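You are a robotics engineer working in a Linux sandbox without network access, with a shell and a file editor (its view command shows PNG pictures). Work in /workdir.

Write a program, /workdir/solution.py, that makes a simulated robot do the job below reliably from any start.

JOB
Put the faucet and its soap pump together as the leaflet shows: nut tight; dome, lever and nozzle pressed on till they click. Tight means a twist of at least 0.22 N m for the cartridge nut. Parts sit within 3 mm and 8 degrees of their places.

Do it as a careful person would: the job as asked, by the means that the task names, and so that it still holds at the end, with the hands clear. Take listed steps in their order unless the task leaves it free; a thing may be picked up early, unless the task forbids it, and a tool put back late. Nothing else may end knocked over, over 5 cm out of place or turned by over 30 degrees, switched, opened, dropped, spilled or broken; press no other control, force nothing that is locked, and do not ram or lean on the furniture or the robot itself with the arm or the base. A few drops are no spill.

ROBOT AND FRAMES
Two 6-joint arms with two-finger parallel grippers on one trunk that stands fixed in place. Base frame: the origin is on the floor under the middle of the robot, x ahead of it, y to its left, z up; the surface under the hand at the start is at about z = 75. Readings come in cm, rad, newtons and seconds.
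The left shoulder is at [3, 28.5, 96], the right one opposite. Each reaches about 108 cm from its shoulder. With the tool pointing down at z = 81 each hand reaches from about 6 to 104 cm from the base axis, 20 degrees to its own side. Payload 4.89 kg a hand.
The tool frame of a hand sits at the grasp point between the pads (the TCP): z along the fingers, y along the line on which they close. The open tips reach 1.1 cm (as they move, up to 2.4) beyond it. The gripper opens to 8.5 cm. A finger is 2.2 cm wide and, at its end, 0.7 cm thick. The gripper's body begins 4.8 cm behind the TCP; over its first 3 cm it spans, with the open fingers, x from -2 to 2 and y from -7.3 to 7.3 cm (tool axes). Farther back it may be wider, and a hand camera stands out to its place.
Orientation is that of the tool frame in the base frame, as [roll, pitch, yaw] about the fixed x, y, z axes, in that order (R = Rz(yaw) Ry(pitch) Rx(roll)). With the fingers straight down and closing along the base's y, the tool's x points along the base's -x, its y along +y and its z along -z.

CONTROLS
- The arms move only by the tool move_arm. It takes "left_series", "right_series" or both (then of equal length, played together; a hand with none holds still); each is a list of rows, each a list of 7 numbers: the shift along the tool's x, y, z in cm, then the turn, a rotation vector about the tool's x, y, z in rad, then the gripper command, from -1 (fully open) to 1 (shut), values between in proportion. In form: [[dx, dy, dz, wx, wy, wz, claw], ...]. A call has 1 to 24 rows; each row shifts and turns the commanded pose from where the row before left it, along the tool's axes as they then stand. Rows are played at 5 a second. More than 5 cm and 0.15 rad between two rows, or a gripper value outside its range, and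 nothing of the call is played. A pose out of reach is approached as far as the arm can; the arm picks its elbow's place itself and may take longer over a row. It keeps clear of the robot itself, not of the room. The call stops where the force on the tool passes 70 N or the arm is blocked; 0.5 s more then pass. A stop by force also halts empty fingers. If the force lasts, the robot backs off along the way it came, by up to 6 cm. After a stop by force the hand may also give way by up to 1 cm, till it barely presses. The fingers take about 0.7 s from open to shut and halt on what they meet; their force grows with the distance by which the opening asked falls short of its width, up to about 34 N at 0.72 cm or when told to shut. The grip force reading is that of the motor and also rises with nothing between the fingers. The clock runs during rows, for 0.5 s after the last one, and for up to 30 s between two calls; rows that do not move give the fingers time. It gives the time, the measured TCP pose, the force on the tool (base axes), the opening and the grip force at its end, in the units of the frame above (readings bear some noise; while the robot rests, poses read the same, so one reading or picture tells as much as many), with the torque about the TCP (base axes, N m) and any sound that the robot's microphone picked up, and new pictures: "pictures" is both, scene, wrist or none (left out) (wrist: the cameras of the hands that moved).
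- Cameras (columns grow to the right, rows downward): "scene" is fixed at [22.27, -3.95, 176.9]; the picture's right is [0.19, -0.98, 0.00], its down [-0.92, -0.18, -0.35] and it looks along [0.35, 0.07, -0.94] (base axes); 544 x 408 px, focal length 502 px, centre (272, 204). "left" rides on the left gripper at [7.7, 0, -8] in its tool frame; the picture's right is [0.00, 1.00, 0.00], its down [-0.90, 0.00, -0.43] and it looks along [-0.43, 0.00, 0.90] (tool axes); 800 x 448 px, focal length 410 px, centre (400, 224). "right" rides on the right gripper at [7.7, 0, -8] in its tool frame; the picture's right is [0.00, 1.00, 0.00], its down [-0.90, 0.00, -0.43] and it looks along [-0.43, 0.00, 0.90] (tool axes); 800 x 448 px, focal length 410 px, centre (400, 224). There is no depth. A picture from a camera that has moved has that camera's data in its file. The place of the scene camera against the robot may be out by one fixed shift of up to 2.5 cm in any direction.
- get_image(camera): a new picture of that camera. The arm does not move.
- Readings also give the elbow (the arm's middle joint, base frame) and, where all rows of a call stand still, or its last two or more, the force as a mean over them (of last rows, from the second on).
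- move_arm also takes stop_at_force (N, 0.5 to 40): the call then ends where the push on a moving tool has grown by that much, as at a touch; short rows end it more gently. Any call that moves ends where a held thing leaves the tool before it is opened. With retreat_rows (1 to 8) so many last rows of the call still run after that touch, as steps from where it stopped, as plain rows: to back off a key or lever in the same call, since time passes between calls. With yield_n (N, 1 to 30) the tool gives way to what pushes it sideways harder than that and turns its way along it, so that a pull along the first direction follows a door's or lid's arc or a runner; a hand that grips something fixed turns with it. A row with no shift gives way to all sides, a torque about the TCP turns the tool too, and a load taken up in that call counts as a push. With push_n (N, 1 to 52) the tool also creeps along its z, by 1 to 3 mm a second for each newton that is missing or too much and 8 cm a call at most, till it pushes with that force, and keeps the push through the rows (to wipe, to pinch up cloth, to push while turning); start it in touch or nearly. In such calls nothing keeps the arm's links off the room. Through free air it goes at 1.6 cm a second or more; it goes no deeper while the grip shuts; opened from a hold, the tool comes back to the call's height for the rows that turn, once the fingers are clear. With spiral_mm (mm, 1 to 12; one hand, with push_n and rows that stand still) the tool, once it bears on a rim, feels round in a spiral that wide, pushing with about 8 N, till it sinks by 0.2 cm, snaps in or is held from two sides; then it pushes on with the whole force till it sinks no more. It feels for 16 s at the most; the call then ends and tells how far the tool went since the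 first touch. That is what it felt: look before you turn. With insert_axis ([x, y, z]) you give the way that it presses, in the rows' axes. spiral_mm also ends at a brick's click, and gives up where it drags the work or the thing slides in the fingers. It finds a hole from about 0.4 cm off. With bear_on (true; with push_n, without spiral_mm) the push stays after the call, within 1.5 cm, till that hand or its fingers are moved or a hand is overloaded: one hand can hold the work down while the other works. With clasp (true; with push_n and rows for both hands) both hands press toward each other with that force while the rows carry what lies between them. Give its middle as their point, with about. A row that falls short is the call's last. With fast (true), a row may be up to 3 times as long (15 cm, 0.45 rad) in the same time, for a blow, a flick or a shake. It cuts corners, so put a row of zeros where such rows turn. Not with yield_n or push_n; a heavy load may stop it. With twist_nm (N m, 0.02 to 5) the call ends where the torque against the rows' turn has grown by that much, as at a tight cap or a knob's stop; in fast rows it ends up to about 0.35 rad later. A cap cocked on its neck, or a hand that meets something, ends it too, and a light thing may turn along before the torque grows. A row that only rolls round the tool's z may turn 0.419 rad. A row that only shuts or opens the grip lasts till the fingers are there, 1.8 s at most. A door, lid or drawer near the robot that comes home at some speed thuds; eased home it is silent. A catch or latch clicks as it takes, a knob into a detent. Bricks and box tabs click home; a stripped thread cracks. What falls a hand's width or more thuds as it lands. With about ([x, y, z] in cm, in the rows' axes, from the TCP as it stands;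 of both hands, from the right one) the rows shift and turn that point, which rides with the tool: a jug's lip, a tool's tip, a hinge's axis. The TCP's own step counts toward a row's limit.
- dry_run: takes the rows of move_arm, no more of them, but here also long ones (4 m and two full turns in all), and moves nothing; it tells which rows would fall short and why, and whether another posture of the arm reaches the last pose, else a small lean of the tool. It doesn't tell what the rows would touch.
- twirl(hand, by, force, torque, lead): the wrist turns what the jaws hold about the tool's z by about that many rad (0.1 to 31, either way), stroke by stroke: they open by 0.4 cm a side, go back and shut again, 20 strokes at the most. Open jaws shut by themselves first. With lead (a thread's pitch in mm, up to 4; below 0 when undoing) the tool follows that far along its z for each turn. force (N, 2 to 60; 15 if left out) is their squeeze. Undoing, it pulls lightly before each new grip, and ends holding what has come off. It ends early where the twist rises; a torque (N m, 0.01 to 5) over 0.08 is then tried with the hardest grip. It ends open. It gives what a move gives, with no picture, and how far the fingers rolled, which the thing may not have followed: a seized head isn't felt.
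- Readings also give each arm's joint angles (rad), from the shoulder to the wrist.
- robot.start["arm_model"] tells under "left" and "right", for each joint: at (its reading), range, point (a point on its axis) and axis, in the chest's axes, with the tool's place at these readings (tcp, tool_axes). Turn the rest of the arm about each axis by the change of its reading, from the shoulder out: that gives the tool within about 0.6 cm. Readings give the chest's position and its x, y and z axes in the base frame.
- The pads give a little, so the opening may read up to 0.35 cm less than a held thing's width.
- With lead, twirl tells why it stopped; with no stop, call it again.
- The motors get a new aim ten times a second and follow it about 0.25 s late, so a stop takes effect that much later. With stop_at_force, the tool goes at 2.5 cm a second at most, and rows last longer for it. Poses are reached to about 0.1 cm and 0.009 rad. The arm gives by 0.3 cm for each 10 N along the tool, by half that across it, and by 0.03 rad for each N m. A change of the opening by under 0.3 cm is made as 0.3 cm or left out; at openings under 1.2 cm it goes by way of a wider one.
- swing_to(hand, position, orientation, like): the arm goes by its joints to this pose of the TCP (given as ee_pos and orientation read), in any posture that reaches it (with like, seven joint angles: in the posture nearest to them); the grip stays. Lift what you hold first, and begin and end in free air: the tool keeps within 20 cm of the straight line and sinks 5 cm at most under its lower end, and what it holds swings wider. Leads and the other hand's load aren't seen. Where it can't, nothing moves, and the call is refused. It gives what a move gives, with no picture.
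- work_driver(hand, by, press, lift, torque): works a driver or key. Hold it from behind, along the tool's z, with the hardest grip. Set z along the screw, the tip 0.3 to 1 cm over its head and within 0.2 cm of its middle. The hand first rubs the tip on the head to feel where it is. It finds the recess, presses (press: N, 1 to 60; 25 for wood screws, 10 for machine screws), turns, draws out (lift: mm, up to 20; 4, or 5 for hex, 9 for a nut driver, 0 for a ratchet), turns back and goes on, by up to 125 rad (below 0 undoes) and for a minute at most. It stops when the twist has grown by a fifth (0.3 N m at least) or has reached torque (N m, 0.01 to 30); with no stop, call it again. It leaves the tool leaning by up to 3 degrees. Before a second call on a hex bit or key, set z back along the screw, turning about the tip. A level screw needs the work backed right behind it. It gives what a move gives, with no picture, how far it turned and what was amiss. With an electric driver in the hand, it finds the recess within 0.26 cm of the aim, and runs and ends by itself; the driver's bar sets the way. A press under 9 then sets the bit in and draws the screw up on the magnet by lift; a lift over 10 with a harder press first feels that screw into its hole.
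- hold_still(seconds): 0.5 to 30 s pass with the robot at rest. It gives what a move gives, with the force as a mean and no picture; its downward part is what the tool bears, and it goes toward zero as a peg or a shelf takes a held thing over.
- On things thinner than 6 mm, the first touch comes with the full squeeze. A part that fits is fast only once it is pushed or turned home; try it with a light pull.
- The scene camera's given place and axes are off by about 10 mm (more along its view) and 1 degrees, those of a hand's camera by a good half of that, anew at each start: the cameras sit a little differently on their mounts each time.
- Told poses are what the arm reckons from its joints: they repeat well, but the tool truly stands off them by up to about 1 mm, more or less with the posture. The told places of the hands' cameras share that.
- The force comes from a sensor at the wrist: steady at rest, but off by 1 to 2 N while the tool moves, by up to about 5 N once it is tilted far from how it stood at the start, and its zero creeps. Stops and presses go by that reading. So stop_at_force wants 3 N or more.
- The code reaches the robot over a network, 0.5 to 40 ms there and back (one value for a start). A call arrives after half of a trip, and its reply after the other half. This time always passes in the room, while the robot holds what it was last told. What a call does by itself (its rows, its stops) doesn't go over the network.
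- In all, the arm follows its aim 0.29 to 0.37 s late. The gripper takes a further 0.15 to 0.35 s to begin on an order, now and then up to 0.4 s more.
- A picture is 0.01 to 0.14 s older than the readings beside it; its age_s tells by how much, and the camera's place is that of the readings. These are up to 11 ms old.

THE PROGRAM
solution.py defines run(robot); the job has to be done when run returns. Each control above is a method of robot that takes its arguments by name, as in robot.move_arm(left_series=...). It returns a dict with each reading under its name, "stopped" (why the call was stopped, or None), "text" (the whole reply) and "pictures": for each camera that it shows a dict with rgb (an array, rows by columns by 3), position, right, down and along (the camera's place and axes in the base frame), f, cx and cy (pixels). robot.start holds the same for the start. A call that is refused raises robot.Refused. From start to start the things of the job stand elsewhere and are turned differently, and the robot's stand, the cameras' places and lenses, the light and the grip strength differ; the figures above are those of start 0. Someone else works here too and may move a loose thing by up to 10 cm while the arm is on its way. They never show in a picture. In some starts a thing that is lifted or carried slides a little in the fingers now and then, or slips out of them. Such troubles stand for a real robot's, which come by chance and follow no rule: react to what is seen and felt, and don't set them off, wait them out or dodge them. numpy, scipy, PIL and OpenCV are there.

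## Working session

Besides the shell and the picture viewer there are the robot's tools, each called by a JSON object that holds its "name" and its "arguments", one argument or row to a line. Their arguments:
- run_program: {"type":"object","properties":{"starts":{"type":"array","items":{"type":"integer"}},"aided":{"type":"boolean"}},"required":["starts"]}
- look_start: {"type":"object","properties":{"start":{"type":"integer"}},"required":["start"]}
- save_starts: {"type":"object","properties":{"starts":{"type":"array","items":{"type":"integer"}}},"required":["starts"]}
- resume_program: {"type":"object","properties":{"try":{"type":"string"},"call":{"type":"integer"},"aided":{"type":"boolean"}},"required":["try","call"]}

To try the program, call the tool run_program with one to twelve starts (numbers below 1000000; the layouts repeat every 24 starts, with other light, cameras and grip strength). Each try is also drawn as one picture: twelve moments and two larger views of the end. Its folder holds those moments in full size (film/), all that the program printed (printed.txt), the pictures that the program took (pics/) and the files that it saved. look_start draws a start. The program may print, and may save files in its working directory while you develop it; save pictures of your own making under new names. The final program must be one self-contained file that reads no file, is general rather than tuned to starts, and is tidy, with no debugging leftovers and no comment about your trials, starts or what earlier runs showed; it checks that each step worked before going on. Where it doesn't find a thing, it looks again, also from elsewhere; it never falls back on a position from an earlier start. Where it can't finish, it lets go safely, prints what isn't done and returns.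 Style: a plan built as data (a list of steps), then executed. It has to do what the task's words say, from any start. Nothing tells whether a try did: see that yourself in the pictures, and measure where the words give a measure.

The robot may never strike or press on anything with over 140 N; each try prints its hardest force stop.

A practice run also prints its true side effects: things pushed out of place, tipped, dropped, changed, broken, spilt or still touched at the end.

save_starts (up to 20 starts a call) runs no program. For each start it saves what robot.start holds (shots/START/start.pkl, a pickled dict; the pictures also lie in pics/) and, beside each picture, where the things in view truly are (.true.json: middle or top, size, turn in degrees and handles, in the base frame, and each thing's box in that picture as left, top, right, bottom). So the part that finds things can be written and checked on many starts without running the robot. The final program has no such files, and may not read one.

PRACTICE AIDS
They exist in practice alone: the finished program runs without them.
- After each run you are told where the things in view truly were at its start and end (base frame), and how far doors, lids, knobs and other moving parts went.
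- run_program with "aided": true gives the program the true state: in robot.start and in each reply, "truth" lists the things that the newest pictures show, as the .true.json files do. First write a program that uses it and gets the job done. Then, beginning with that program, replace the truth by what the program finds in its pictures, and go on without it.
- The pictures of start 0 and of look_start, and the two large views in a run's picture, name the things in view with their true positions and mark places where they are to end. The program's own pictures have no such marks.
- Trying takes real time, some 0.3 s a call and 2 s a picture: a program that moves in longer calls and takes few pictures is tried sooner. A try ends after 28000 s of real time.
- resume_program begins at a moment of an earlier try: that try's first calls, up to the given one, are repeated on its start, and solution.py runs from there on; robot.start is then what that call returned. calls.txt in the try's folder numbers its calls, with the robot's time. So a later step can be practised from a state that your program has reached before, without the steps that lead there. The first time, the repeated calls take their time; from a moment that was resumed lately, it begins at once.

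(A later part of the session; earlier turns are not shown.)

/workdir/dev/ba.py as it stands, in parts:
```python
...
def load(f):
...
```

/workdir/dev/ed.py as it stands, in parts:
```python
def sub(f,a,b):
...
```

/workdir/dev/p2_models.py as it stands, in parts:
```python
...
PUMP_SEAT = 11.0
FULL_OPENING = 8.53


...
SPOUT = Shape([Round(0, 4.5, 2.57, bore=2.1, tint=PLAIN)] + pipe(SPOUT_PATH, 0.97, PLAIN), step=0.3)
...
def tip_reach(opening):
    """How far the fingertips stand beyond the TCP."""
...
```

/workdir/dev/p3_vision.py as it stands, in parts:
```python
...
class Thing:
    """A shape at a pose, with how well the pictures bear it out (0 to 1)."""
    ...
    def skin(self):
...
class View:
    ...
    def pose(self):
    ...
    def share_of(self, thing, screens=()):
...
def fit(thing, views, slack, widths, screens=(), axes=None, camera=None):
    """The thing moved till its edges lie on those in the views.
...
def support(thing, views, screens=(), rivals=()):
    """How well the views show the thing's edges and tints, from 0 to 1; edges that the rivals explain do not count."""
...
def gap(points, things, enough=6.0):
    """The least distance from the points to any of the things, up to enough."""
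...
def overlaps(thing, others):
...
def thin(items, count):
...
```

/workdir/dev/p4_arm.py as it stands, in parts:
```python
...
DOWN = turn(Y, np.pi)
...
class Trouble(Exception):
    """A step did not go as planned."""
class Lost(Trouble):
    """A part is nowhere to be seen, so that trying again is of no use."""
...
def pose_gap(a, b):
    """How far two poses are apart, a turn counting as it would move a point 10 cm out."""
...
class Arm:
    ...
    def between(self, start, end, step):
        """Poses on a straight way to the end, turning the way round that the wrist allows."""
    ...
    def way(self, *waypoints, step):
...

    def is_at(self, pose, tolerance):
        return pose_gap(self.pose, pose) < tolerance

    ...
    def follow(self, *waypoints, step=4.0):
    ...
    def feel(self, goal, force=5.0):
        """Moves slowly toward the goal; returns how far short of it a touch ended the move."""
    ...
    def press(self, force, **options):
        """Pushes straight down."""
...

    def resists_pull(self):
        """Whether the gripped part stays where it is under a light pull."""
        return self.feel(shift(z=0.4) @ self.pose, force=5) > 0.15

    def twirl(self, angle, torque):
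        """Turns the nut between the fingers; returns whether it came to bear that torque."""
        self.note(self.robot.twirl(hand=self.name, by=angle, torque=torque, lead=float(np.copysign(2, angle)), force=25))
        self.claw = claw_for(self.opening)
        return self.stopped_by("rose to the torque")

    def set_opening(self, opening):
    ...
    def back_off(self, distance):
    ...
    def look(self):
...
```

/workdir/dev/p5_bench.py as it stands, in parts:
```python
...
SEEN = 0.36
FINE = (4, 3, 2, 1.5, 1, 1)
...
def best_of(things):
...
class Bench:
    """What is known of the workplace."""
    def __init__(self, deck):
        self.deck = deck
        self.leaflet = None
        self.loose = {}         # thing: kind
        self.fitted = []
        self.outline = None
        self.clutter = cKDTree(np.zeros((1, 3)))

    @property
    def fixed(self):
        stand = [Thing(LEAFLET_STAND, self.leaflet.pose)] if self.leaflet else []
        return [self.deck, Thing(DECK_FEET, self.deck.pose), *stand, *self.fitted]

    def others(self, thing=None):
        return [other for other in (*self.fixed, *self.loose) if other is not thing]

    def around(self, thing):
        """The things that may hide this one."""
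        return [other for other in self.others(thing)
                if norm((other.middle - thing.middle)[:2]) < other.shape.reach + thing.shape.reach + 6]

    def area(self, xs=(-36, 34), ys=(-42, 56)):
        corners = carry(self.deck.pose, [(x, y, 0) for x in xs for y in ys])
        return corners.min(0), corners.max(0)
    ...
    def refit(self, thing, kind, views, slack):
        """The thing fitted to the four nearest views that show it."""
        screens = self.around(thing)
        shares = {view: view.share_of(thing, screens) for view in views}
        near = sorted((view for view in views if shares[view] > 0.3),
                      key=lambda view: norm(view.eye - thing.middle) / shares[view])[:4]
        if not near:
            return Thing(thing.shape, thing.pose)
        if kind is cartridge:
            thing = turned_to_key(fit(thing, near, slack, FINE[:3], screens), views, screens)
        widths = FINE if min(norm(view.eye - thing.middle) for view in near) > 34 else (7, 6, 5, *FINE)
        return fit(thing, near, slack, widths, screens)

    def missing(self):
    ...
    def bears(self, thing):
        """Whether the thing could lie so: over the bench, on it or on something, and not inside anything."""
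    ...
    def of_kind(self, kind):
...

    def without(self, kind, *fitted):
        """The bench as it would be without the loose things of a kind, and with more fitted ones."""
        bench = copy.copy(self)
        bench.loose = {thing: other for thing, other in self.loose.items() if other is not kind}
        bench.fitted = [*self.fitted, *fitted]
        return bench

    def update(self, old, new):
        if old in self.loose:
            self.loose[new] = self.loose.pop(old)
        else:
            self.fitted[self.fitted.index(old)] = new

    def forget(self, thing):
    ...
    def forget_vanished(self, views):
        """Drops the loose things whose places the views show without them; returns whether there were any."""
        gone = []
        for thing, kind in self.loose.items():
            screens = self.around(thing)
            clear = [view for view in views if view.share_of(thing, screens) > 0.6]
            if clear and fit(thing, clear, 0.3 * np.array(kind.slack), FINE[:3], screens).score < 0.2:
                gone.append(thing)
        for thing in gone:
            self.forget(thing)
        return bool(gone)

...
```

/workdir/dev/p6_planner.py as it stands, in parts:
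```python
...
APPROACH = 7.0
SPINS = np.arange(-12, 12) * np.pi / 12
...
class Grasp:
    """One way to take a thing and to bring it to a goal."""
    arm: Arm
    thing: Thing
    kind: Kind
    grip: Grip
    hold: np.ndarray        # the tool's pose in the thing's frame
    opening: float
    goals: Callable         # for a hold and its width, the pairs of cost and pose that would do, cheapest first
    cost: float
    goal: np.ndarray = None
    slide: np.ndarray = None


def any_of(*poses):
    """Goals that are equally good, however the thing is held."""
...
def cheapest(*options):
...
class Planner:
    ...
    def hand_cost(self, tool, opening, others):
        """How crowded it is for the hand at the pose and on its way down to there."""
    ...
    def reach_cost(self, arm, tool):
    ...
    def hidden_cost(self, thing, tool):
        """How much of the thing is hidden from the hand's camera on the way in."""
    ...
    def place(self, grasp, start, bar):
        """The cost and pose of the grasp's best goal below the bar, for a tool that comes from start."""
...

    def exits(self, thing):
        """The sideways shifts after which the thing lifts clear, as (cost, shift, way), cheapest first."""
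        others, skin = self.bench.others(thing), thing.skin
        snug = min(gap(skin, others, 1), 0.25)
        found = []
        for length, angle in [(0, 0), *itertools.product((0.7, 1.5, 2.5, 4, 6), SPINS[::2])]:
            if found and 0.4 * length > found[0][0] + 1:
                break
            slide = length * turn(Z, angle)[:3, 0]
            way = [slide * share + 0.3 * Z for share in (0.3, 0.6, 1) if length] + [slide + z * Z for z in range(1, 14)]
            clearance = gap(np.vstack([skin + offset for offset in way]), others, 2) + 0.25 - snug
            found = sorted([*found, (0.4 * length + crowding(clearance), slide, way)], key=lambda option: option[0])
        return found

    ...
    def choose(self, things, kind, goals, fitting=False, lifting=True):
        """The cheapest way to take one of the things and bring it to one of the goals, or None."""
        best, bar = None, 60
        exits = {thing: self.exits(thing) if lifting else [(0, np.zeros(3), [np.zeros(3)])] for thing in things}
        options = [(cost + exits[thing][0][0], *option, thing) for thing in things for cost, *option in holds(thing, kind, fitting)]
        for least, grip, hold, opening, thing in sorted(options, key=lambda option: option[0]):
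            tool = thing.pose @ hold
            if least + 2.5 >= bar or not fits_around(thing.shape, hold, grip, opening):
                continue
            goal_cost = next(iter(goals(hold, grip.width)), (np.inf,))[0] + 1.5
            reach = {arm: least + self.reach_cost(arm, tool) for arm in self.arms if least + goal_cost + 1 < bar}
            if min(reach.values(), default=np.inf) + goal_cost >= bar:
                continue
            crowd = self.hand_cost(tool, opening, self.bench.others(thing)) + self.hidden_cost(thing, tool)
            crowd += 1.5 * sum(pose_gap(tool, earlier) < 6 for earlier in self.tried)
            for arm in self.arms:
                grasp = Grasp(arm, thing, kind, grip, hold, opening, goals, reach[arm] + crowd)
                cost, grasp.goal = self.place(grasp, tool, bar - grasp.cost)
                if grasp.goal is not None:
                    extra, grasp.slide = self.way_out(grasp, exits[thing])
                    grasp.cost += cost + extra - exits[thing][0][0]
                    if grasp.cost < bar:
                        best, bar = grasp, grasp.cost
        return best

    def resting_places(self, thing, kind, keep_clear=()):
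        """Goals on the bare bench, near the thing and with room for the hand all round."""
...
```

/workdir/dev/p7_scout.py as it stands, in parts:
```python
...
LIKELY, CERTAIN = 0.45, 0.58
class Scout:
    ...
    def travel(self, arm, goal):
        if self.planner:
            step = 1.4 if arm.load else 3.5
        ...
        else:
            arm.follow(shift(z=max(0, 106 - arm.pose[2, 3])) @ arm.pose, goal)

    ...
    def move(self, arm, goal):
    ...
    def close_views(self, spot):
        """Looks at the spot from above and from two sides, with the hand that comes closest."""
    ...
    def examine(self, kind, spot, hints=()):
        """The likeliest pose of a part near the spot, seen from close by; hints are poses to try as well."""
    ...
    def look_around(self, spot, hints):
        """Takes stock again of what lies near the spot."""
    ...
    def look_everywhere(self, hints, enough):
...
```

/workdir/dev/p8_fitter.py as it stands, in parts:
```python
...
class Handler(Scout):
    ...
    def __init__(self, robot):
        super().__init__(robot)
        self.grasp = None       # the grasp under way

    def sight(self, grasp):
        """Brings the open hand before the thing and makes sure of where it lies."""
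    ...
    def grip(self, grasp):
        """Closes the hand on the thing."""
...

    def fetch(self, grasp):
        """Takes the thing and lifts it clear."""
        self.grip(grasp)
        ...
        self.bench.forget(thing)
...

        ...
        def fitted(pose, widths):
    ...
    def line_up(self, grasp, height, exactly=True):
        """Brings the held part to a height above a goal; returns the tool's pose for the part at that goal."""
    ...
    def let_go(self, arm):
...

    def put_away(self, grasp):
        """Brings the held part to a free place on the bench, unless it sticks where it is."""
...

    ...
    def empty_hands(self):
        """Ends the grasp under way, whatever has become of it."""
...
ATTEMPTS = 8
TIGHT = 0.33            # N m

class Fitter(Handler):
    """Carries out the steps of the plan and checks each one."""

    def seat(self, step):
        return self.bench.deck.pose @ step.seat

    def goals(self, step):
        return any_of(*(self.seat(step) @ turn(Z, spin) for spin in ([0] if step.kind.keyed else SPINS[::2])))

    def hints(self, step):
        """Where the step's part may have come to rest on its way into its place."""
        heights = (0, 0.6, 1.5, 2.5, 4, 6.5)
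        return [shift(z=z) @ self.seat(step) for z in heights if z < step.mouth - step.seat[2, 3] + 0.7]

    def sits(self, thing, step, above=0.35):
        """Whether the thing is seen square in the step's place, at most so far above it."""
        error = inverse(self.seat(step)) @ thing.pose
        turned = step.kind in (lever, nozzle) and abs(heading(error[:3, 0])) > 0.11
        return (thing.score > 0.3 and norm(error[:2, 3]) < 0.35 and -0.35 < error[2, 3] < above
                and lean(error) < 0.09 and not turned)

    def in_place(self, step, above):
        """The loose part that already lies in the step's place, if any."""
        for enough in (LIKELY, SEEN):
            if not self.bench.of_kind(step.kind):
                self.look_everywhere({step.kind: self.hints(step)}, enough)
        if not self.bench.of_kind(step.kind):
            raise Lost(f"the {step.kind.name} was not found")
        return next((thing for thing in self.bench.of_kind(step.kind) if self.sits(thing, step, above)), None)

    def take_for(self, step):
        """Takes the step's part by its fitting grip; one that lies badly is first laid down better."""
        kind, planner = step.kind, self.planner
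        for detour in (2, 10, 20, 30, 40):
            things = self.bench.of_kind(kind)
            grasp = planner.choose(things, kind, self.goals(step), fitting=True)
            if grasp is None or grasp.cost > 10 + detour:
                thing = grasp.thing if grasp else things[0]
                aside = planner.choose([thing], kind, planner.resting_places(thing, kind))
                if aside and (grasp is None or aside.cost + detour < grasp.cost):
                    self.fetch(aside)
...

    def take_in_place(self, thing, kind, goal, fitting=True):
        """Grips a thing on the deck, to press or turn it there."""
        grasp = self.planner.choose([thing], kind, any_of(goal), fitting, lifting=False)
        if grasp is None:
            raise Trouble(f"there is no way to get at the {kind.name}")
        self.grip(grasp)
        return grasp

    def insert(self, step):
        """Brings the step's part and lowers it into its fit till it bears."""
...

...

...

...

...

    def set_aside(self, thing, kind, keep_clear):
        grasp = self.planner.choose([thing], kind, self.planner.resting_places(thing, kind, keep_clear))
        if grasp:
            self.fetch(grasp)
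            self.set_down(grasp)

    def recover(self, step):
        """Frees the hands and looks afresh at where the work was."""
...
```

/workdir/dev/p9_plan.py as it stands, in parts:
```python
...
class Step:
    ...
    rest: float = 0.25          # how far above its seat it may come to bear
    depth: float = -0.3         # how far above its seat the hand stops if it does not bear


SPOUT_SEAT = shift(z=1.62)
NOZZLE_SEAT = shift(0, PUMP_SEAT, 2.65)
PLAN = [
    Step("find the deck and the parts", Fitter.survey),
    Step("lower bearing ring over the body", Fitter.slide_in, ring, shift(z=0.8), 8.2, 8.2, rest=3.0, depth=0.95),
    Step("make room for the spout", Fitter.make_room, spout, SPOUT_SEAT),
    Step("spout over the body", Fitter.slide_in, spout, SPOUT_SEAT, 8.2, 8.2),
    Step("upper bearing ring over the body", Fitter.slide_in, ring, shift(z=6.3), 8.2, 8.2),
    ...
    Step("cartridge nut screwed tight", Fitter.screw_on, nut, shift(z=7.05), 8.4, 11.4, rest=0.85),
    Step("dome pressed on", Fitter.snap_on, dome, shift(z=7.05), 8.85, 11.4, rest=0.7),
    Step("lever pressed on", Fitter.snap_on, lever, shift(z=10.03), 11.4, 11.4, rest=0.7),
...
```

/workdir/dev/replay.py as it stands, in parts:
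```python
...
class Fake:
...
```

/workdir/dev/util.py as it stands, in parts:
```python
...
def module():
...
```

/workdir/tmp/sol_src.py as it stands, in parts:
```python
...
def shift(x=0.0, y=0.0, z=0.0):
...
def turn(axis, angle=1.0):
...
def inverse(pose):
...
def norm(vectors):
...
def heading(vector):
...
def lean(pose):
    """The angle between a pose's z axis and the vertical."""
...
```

```bash
cd /workdir/dev; python - <<'EOF'
from ed import *
sub('p5_bench.py','''        return fit(thing, near, slack, widths, screens)
''','''        return self.judged(fit(thing, near, slack, widths, screens), near, screens)

    def judged(self, thing, views, screens):
        """The thing scored without the edges that the assembly would show anyway."""
        assembly = [self.deck, *self.fitted]
        if thing.score > 0.3 and gap(thin(thing.skin, 150), assembly, 1) < 1:
            thing.score = support(thing, views, screens, assembly)
        return thing
''')
sub('p5_bench.py',"            clear = [view for view in views if view.share_of(thing, screens) > 0.6]\n",
"""            clear = [view for view in views if view.share_of(thing, screens) > 0.6
                     and (view.eye - thing.middle)[2] > 0.65 * norm(view.eye - thing.middle)]
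""")
between('p4_arm.py','    def resists_pull(','    def twirl(','')
between('p8_fitter.py','class Fitter(Handler):',None,'''class Fitter(Handler):
    """Carries out the steps of the plan and checks each one."""

    def __init__(self, robot):
        super().__init__(robot)
        self.clicks_before = 0

    def seat(self, step):
        return self.bench.deck.pose @ step.seat

    def goals(self, step):
        return any_of(*(self.seat(step) @ turn(Z, spin) for spin in ([0] if step.kind.keyed else SPINS[::2])))

    def hints(self, step):
        """Where the step's part may have come to rest on its way into its place."""
        heights = (0, 0.6, 1.5, 2.5, 4, 6.5)
        return [shift(z=z) @ self.seat(step) for z in heights if z < step.mouth - step.seat[2, 3] + 0.7]

    def sits(self, thing, step, above=0.35):
        """Whether the thing is seen square in the step's place, at most so far above it."""
        error = inverse(self.seat(step)) @ thing.pose
        turned = step.kind in (lever, nozzle) and abs(heading(error[:3, 0])) > 0.14
        return (thing.score > SEEN and norm(error[:2, 3]) < 0.35 and -0.35 < error[2, 3] < above
                and lean(error) < 0.09 and not turned)

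    def in_place(self, step, above):
        """Makes sure that the step's part is known; returns it if it already lies in its place."""
        for enough in (LIKELY, SEEN):
            if not self.bench.of_kind(step.kind):
                self.look_everywhere({step.kind: self.hints(step)}, enough)
        if not self.bench.of_kind(step.kind):
            raise Lost(f"the {step.kind.name} was not found")
        return next((thing for thing in self.bench.of_kind(step.kind) if self.sits(thing, step, above)), None)

    def best_way(self, planner, step, detour):
        """The grasp that fits the step's part, or one that lays it down better if that is worth the detour."""
        things = self.bench.of_kind(step.kind)
        best = planner.choose(things, step.kind, self.goals(step), fitting=True)
        for thing in things:
            if best is None or best.cost > 10 + detour:
                fitted_spout = [Thing(SPOUT, self.bench.deck.pose @ SPOUT_SEAT)]
                aside = planner.choose([thing], step.kind, planner.resting_places(thing, step.kind, fitted_spout))
                if aside and (best is None or aside.cost + detour < best.cost):
                    best = aside
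        return best

    def swing_spout_aside(self, step, bar):
        """Swivels the fitted spout if that opens a way to the step's part below the bar."""
        seat = self.bench.deck.pose @ SPOUT_SEAT
        for thing in (thing for thing in self.bench.fitted if thing.shape is SPOUT):
            best = bar, None
            for goal in (seat @ turn(Z, spin) for spin in (0, -1.2, 1.2)):
                grasp = self.best_way(Planner(self.bench.supposing(thing, Thing(SPOUT, goal)), self.arms), step, 2)
                best = cheapest(best, (grasp.cost, goal) if grasp else best)
            if best[1] is not None:
                self.swivel(thing, spout, best[1])
                return True
        return False

    def take_for(self, step):
        """Takes the step's part by its fitting grip; one that lies badly is first laid down better."""
        for detour in (2, 10, 20, 30, 40):
            self.spot = self.bench.of_kind(step.kind)[0].middle
            grasp = self.best_way(self.planner, step, detour)
            if (not grasp or grasp.cost > 20) and self.swing_spout_aside(step, grasp.cost - 6 if grasp else np.inf):
                continue
            if not grasp:
                break
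            self.fetch(grasp)
            if grasp.fitting:
                return grasp
            self.set_down(grasp)
        self.bench.forget(self.bench.of_kind(step.kind)[0])
        raise Trouble(f"there is no way to take the {step.kind.name}")

    def insert(self, step):
        """Brings the step's part and lowers it into its fit till it bears."""
        grasp = self.take_for(step)
        arm = grasp.arm
        mouth, hover = (height - step.seat[2, 3] for height in (step.mouth, step.clear + 1.2))
        for _ in range(2):
            seated = self.line_up(grasp, hover)
            end = seated[2, 3]
            if not arm.feel(shift(z=mouth + 0.35) @ seated):
                arm.feel(shift(z=step.depth) @ seated)
            if arm.height > end + step.rest:
                arm.press(9, spiral_mm=3)
            if step.rest < arm.height - end < mouth - 0.3:
                arm.feel(arm.at_height(end + step.depth))
            if arm.height <= end + step.rest:
                return grasp
            if arm.feel(arm.at_height(end + hover), force=12):
                break
        raise Trouble(f"the {step.kind.name} does not go into its place")

    def inspect(self, arm, step):
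        """The step's part in its place, as the hand's camera sees it; it is noted as loose there."""
        bench, view, nominal = self.bench, arm.look(), Thing(step.kind.shape, self.seat(step))
        for thing in bench.of_kind(step.kind):
            if overlaps(thing, [nominal]) or norm(thing.middle - nominal.middle) < 1.5:
                bench.forget(thing)
        seated, raised = (fit(Thing(nominal.shape, shift(z=z) @ nominal.pose), [view], [0.2, 0.2, 0.3, 0.04, 0.04, 0.1],
                              (8, 6, *FINE), bench.around(nominal)) for z in (0, 0.6))
        thing = bench.judged(raised if raised.score > seated.score + 0.1 else seated, [view], bench.around(nominal))
        if thing.score > SEEN:
            bench.loose[thing] = step.kind
        return thing

    def leave(self, arm, step):
        self.let_go(arm)
        return self.inspect(arm, step)

    def accept(self, thing, step):
        self.bench.forget(thing)
        twist = heading((inverse(self.seat(step)) @ thing.pose)[:3, 0])
        self.bench.fitted.append(Thing(thing.shape, self.seat(step) @ turn(Z, twist), thing.score))

    def slide_in(self, step):
        thing = self.in_place(step, 0.35) or self.leave(self.insert(step).arm, step)
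        if not self.sits(thing, step):
            raise Trouble(f"the {step.kind.name} does not sit right")
        self.accept(thing, step)

    def screw_on(self, step):
        thing = self.in_place(step, step.rest + 0.1) or self.leave(self.insert(step).arm, step)
        if not self.sits(thing, step, step.rest + 0.1):
            raise Trouble(f"the {step.kind.name} does not sit square on the thread")
        thing.pose = shift(*self.seat(step)[:2, 3], thing.pose[2, 3])
        arm = self.take_in_place(thing, step.kind, thing.pose).arm
        tight = any(arm.twirl(25.0, TIGHT) for _ in range(3))
        thing = self.leave(arm, step)
        if not self.sits(thing, step):
            self.bench.forget(thing)
            thing = self.examine(step.kind, thing.middle, self.hints(step))
            self.bench.loose[thing] = step.kind
        if tight and not self.sits(thing, step):
            self.take_in_place(thing, step.kind, thing.pose).arm.twirl(-8.0, 3 * TIGHT)
        if not (tight and self.sits(thing, step)):
            raise Trouble(f"the {step.kind.name} did not screw down tight")
        self.accept(thing, step)

    def clicked(self):
        return sum(arm.clicks for arm in self.arms) > self.clicks_before

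    def press_on_top(self, thing, step):
        """Presses a part that lies in its place with the fingertips, which cannot slide as the pads may."""
        opening = step.straddle
        top = self.seat(step) @ shift(z=thing.shape.skin[:, 2].max() + tip_reach(opening))
        arm, tool = self.planner.upright_hand(top, opening, thing)
        arm.set_opening(opening)
        self.move(arm, shift(z=3) @ tool)
        arm.feel(shift(z=-0.3) @ tool)
        for force in (24, 38):
            if not self.clicked():
                arm.press(force)
        arm.back_off(APPROACH)
        return self.inspect(arm, step)

    def snap_on(self, step):
        thing = self.in_place(step, step.rest + 0.2)
        if thing and not self.clicked():
            thing = self.press_on_top(thing, step)
        if not self.clicked():
            arm = self.insert(step).arm
            if not self.clicked():
                arm.press(22)
            thing = self.leave(arm, step)
        if not self.clicked() and self.sits(thing, step, step.rest + 0.2):
            thing = self.press_on_top(thing, step)
        if not (thing and self.clicked()):
            raise Trouble(f"the {step.kind.name} did not click into its place")
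        self.accept(thing, step)

    def swivel(self, thing, kind, goal):
        """Turns a fitted part about its axis."""
        grasp = self.take_in_place(thing, kind, goal, fitting=False)
        twist, hand = heading((inverse(goal) @ grasp.thing.pose)[:3, 0]), inverse(goal) @ grasp.arm.pose
        grasp.arm.follow(*(goal @ turn(Z, -share * twist) @ hand for share in np.linspace(1 / 16, 1, 16)))
        self.bench.update(grasp.thing, Thing(thing.shape, goal))
        self.let_go(grasp.arm)

    def turn_to_front(self, step):
        """Looks at a fitted part that swivels and, if need be, turns it to the front."""
        bench, seat = self.bench, self.seat(step)
        for _ in range(3):
            known = next(thing for thing in bench.fitted if thing.shape is step.kind.shape)
            views = self.close_views(known.middle)
            thing = best_of(fit(Thing(known.shape, known.pose @ turn(Z, spin)), views, [0.05] * 3 + [0.005, 0.005, 0.2],
                                (7, 6, 5, *FINE), bench.around(known), seat) for spin in np.arange(-10, 11) * 0.13)
            if thing.score < SEEN:
                raise Trouble(f"the {step.kind.name} is not seen in its place")
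            bench.update(known, thing)
            if abs(heading((inverse(seat) @ thing.pose)[:3, 0])) < 0.07:
                return
            self.swivel(thing, step.kind, seat)
        raise Trouble(f"the {step.kind.name} does not turn to the front")

    def make_room(self, step):
        """Moves away the parts that the fitted spout would bar."""
        bench, barrier = self.bench, Thing(SPOUT, self.seat(step))
        to_come = {later.kind: later for later in PLAN[PLAN.index(step):] if later.kind is not spout}
        for thing, kind in list(bench.loose.items()):
            if kind not in to_come or cKDTree(barrier.skin[:, :2]).query(thing.pose[:2, 3])[0] > 11:
                continue
            cover = next(iter(bench.of_kind(spout)), None)
            then = Planner(bench.supposing(cover, barrier), self.arms).choose([thing], kind, self.goals(to_come[kind]), True)
            bar = min(then.cost - 1, 30) if then else 30
            if bar < 7:
                continue
            places = self.planner.resting_places(thing, kind, [barrier])
            now = self.planner.choose([thing], kind, places)
            if cover and (not now or now.cost > 12):
                freed = Planner(bench.supposing(cover), self.arms).choose([thing], kind, places)
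                if freed and freed.cost + 2 < min(bar, now.cost if now else bar):
                    self.set_aside(cover, spout, [barrier, thing])
                    now = freed
            if now and now.cost < bar:
                self.set_aside(thing, kind, [barrier])

    def recover(self, step):
        """Frees the hands and looks afresh at where the work was."""
        hints = {step.kind: self.hints(step)} if step.mouth else {}
        worked = self.grasp
        self.empty_hands()
        if worked:
            hints.setdefault(worked.kind, []).append(worked.thing.pose)
            self.spot = worked.arm.pose[:3, 3]
        if self.spot is not None:
            self.look_around(self.spot, hints)

    def carry_out(self, step):
        self.clicks_before = sum(arm.clicks for arm in self.arms)
        for attempt in range(1, ATTEMPTS + 1):
            try:
                if attempt > 1:
                    self.recover(step)
                return step.action(self, step)
            except Trouble as trouble:
                if attempt == ATTEMPTS or isinstance(trouble, Lost):
                    raise
''')
sub('p8_fitter.py','''        self.grasp = None       # the grasp under way
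''','''        self.grasp = None       # the grasp under way
        self.spot = None        # where the work was last
''')
sub('p8_fitter.py','''    def fetch(self, grasp):''','''    def take_in_place(self, thing, kind, goal, fitting=True):
        """Grips a thing on the deck, to turn it there."""
        grasp = self.planner.choose([thing], kind, any_of(goal), fitting, lifting=False)
        if grasp is None:
            raise Trouble(f"there is no way to get at the {kind.name}")
        self.grip(grasp)
        return grasp

    def fetch(self, grasp):''')
sub('p8_fitter.py','''        self.grasp = None

    def set_down''','''        self.grasp, self.spot = None, arm.pose[:3, 3]

    def set_down''')
sub('p8_fitter.py','''    def put_away(''','''    def set_aside(self, thing, kind, keep_clear):
        grasp = self.planner.choose([thing], kind, self.planner.resting_places(thing, kind, keep_clear))
        if grasp:
            self.fetch(grasp)
            self.set_down(grasp)

    def put_away(''')
between('p5_bench.py','    def without(','    def update(','''    def supposing(self, gone, *fitted):
        """The bench as it would be without one thing and with more fitted ones."""
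        bench = copy.copy(self)
        bench.loose = {thing: kind for thing, kind in self.loose.items() if thing is not gone}
        bench.fitted = [thing for thing in (*self.fitted, *fitted) if thing is not gone]
        return bench

''')
sub('p4_arm.py','''    def is_at(self''','''    @property
    def height(self):
        return self.pose[2, 3]

    def at_height(self, height):
        return shift(z=height - self.height) @ self.pose

    def is_at(self''')
sub('p7_scout.py',"arm.follow(shift(z=max(0, 106 - arm.pose[2, 3])) @ arm.pose, goal)","arm.follow(arm.at_height(max(106, arm.height)), goal)")
sub('p6_planner.py',"    cost: float\n","    fitting: bool           # whether the goals are the thing's place in the assembly\n    cost: float\n")
sub('p6_planner.py',"opening, goals, reach[arm] + crowd)","opening, goals, fitting, reach[arm] + crowd)")
sub('p6_planner.py','''    def exits(self''','''    def upright_hand(self, spot, opening, thing):
        """The arm and the tool pose that come down best on a spot over the thing."""
        tools = [spot @ turn(Z, spin) @ DOWN for spin in SPINS]
        others = self.bench.others(thing)
        return min(itertools.product(self.arms, tools), key=lambda way: self.reach_cost(*way) + self.hidden_cost(thing, way[1])
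                   + self.hand_cost(way[1], opening, others) + 0.02 * pose_gap(way[0].pose, way[1]))

    def exits(self''')
sub('p9_plan.py',"does not bear\n","does not bear\n    straddle: float = 0.0       # the opening with which the fingertips press on its top\n")
sub('p9_plan.py',"8.85, 11.4, rest=0.7)","8.85, 11.4, rest=0.7, straddle=2.6)")
sub('p9_plan.py',"SPOUT_SEAT = shift(z=1.62)\nNOZZLE_SEAT = shift(0, PUMP_SEAT, 2.65)\n","")
sub('p2_models.py',"FULL_OPENING = 8.53\n","SPOUT_SEAT = shift(z=1.62)\nNOZZLE_SEAT = shift(0, PUMP_SEAT, 2.65)\nFULL_OPENING = 8.53\n")
EOF
cd ..; ./build.sh; python dev/names.py
cat > dev/t18.py <<'EOF'
"""feasibility of taking upright parts near the deck with the spout fitted"""
from util import *
from replay import *
S=module(); cv2.setNumThreads(1)
log=pickle.load(open('/workdir/runs/015_start12/log.pkl','rb')); f=S.Fitter(Fake(log))
deck=S.Thing(S.DECK,S.shift(56.5,3.5,82)@S.turn(S.Z,np.pi)); b=f.bench=S.Bench(deck); b.leaflet=S.Thing(S.LEAFLET,S.shift(76.5,3,75)@S.turn(S.Z,np.pi))
b.outline=np.float32([[30,-70],[100,-70],[100,45],[30,45]]).reshape(-1,1,2); f.planner=S.Planner(b,f.arms); steps=[s for s in S.PLAN if s.mouth]
for i in map(int,sys.argv[1:]):
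    s=steps[i]; out=s.kind.name
    for x,y in ((8.5,0),(7.4,-.8),(6,3),(5,6),(3.5,5),(-6,5),(-4.5,5),(-2.5,5)):
        t=S.Thing(s.kind.shape,deck.pose@S.shift(x,y,-7)@S.turn(S.Z,1.0),.8); b.loose={t:s.kind}; r=[]; t0=time.time()
        for spin in (0,-1.2):
            b.fitted=[S.Thing(q.kind.shape,deck.pose@q.seat@S.turn(S.Z,spin*(q.kind is S.spout))) for q in steps[:i]]
            g=f.best_way(f.planner,s,2); r.append(f"{g.cost:.0f}{'f' if g.fitting else 'a'}" if g else '--')
        out+=f" ({x},{y}) {'/'.join(r)} {time.time()-t0:.0f}s"
    print(out,flush=True)
EOF
cd dev; (python t18.py 2 5 8 > ../tmp/a.txt &  python t18.py 4 6 > ../tmp/b.txt; wait); cat ../tmp/a.txt ../tmp/b.txt
```

```text
long lines [1184, 1221, 1253]
bearing ring (8.5,0) --/3f 7s (7.4,-0.8) --/6f 8s (6,3) --/19f 14s (5,6) --/-- 14s (3.5,5) --/-- 12s (-6,5) 20f/20f 14s (-4.5,5) --/-- 12s (-2.5,5) --/-- 12s
dome (8.5,0) 34a/3f 19s (7.4,-0.8) 45a/5f 27s (6,3) --/8f 29s (5,6) 34a/9a 35s (3.5,5) --/50a 41s (-6,5) 10f/10f 13s (-4.5,5) --/-- 41s (-2.5,5) --/-- 35s
nozzle (8.5,0) 7a/9f 9s (7.4,-0.8) 8a/5a 14s (6,3) 7a/7a 22s (5,6) 10a/10a 36s (3.5,5) 24a/24a 36s (-6,5) 23f/23f 35s (-4.5,5) --/-- 38s (-2.5,5) --/-- 34s
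cartridge nut (8.5,0) 20a/3f 16s (7.4,-0.8) 46a/12f 17s (6,3) 42a/8a 26s (5,6) 29a/9a 25s (3.5,5) --/43a 26s (-6,5) 9a/9a 29s (-4.5,5) --/-- 27s (-2.5,5) --/-- 26s
lever (8.5,0) 7a/7f 9s (7.4,-0.8) 8a/6a 15s (6,3) 12a/12a 21s (5,6) --/-- 22s (3.5,5) --/-- 23s (-6,5) 32f/32f 25s (-4.5,5) --/-- 20s (-2.5,5) --/-- 2s
```

```bash
cd /workdir; cat build.sh; ls dev runs | head -80; wc -l dev/p*.py solution.py
```

```text
#!/bin/sh
# dev build: ./build.sh ; final build: ./build.sh final
cd /workdir; if [ "$1" = final ]; then cat dev/p[0-9]_*.py > solution.py; else cat dev/p[0-9]_*.py dev/rec.py > solution.py; fi; python -m py_compile solution.py
dev:
ba.py
collect.py
drops.py
ed.py
lib0.py
m1.py
m2.py
m3.py
m4.py
meas.py
mont.py
names.py
old
p1_geom.py
p2_models.py
p3_vision.py
p4_arm.py
p5_bench.py
p6_planner.py
p7_scout.py
p8_fitter.py
p9_plan.py
raw.py
rec.py
replay.py
show.py
slips.py
stub.py
summ.py
t1.py
t10.py
t11.py
t12.py
t13.py
t14.py
t15.py
t16.py
t17.py
t18.py
t2.py
t3.py
t4.py
t5.py
t6.py
t7.py
t8.py
t9.py
tri.py
util.py

runs:
002_start1
004_start1
005_start1
006_start1
007_start2
008_start2
009_start0
009_start1
009_start11
009_start15
009_start17
009_start2
009_start20
009_start22
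009_start3
009_start4
009_start7
009_start9
010_start15
011_start15
011_start22
012_start0
012_start2
012_start22
012_start7
013_start0
013_start1
013_start10
   242 dev/p1_geom.py
   134 dev/p2_models.py
   311 dev/p3_vision.py
   192 dev/p4_arm.py
   186 dev/p5_bench.py
   264 dev/p6_planner.py
   150 dev/p7_scout.py
   408 dev/p8_fitter.py
    49 dev/p9_plan.py
  2001 solution.py
  3937 total
```

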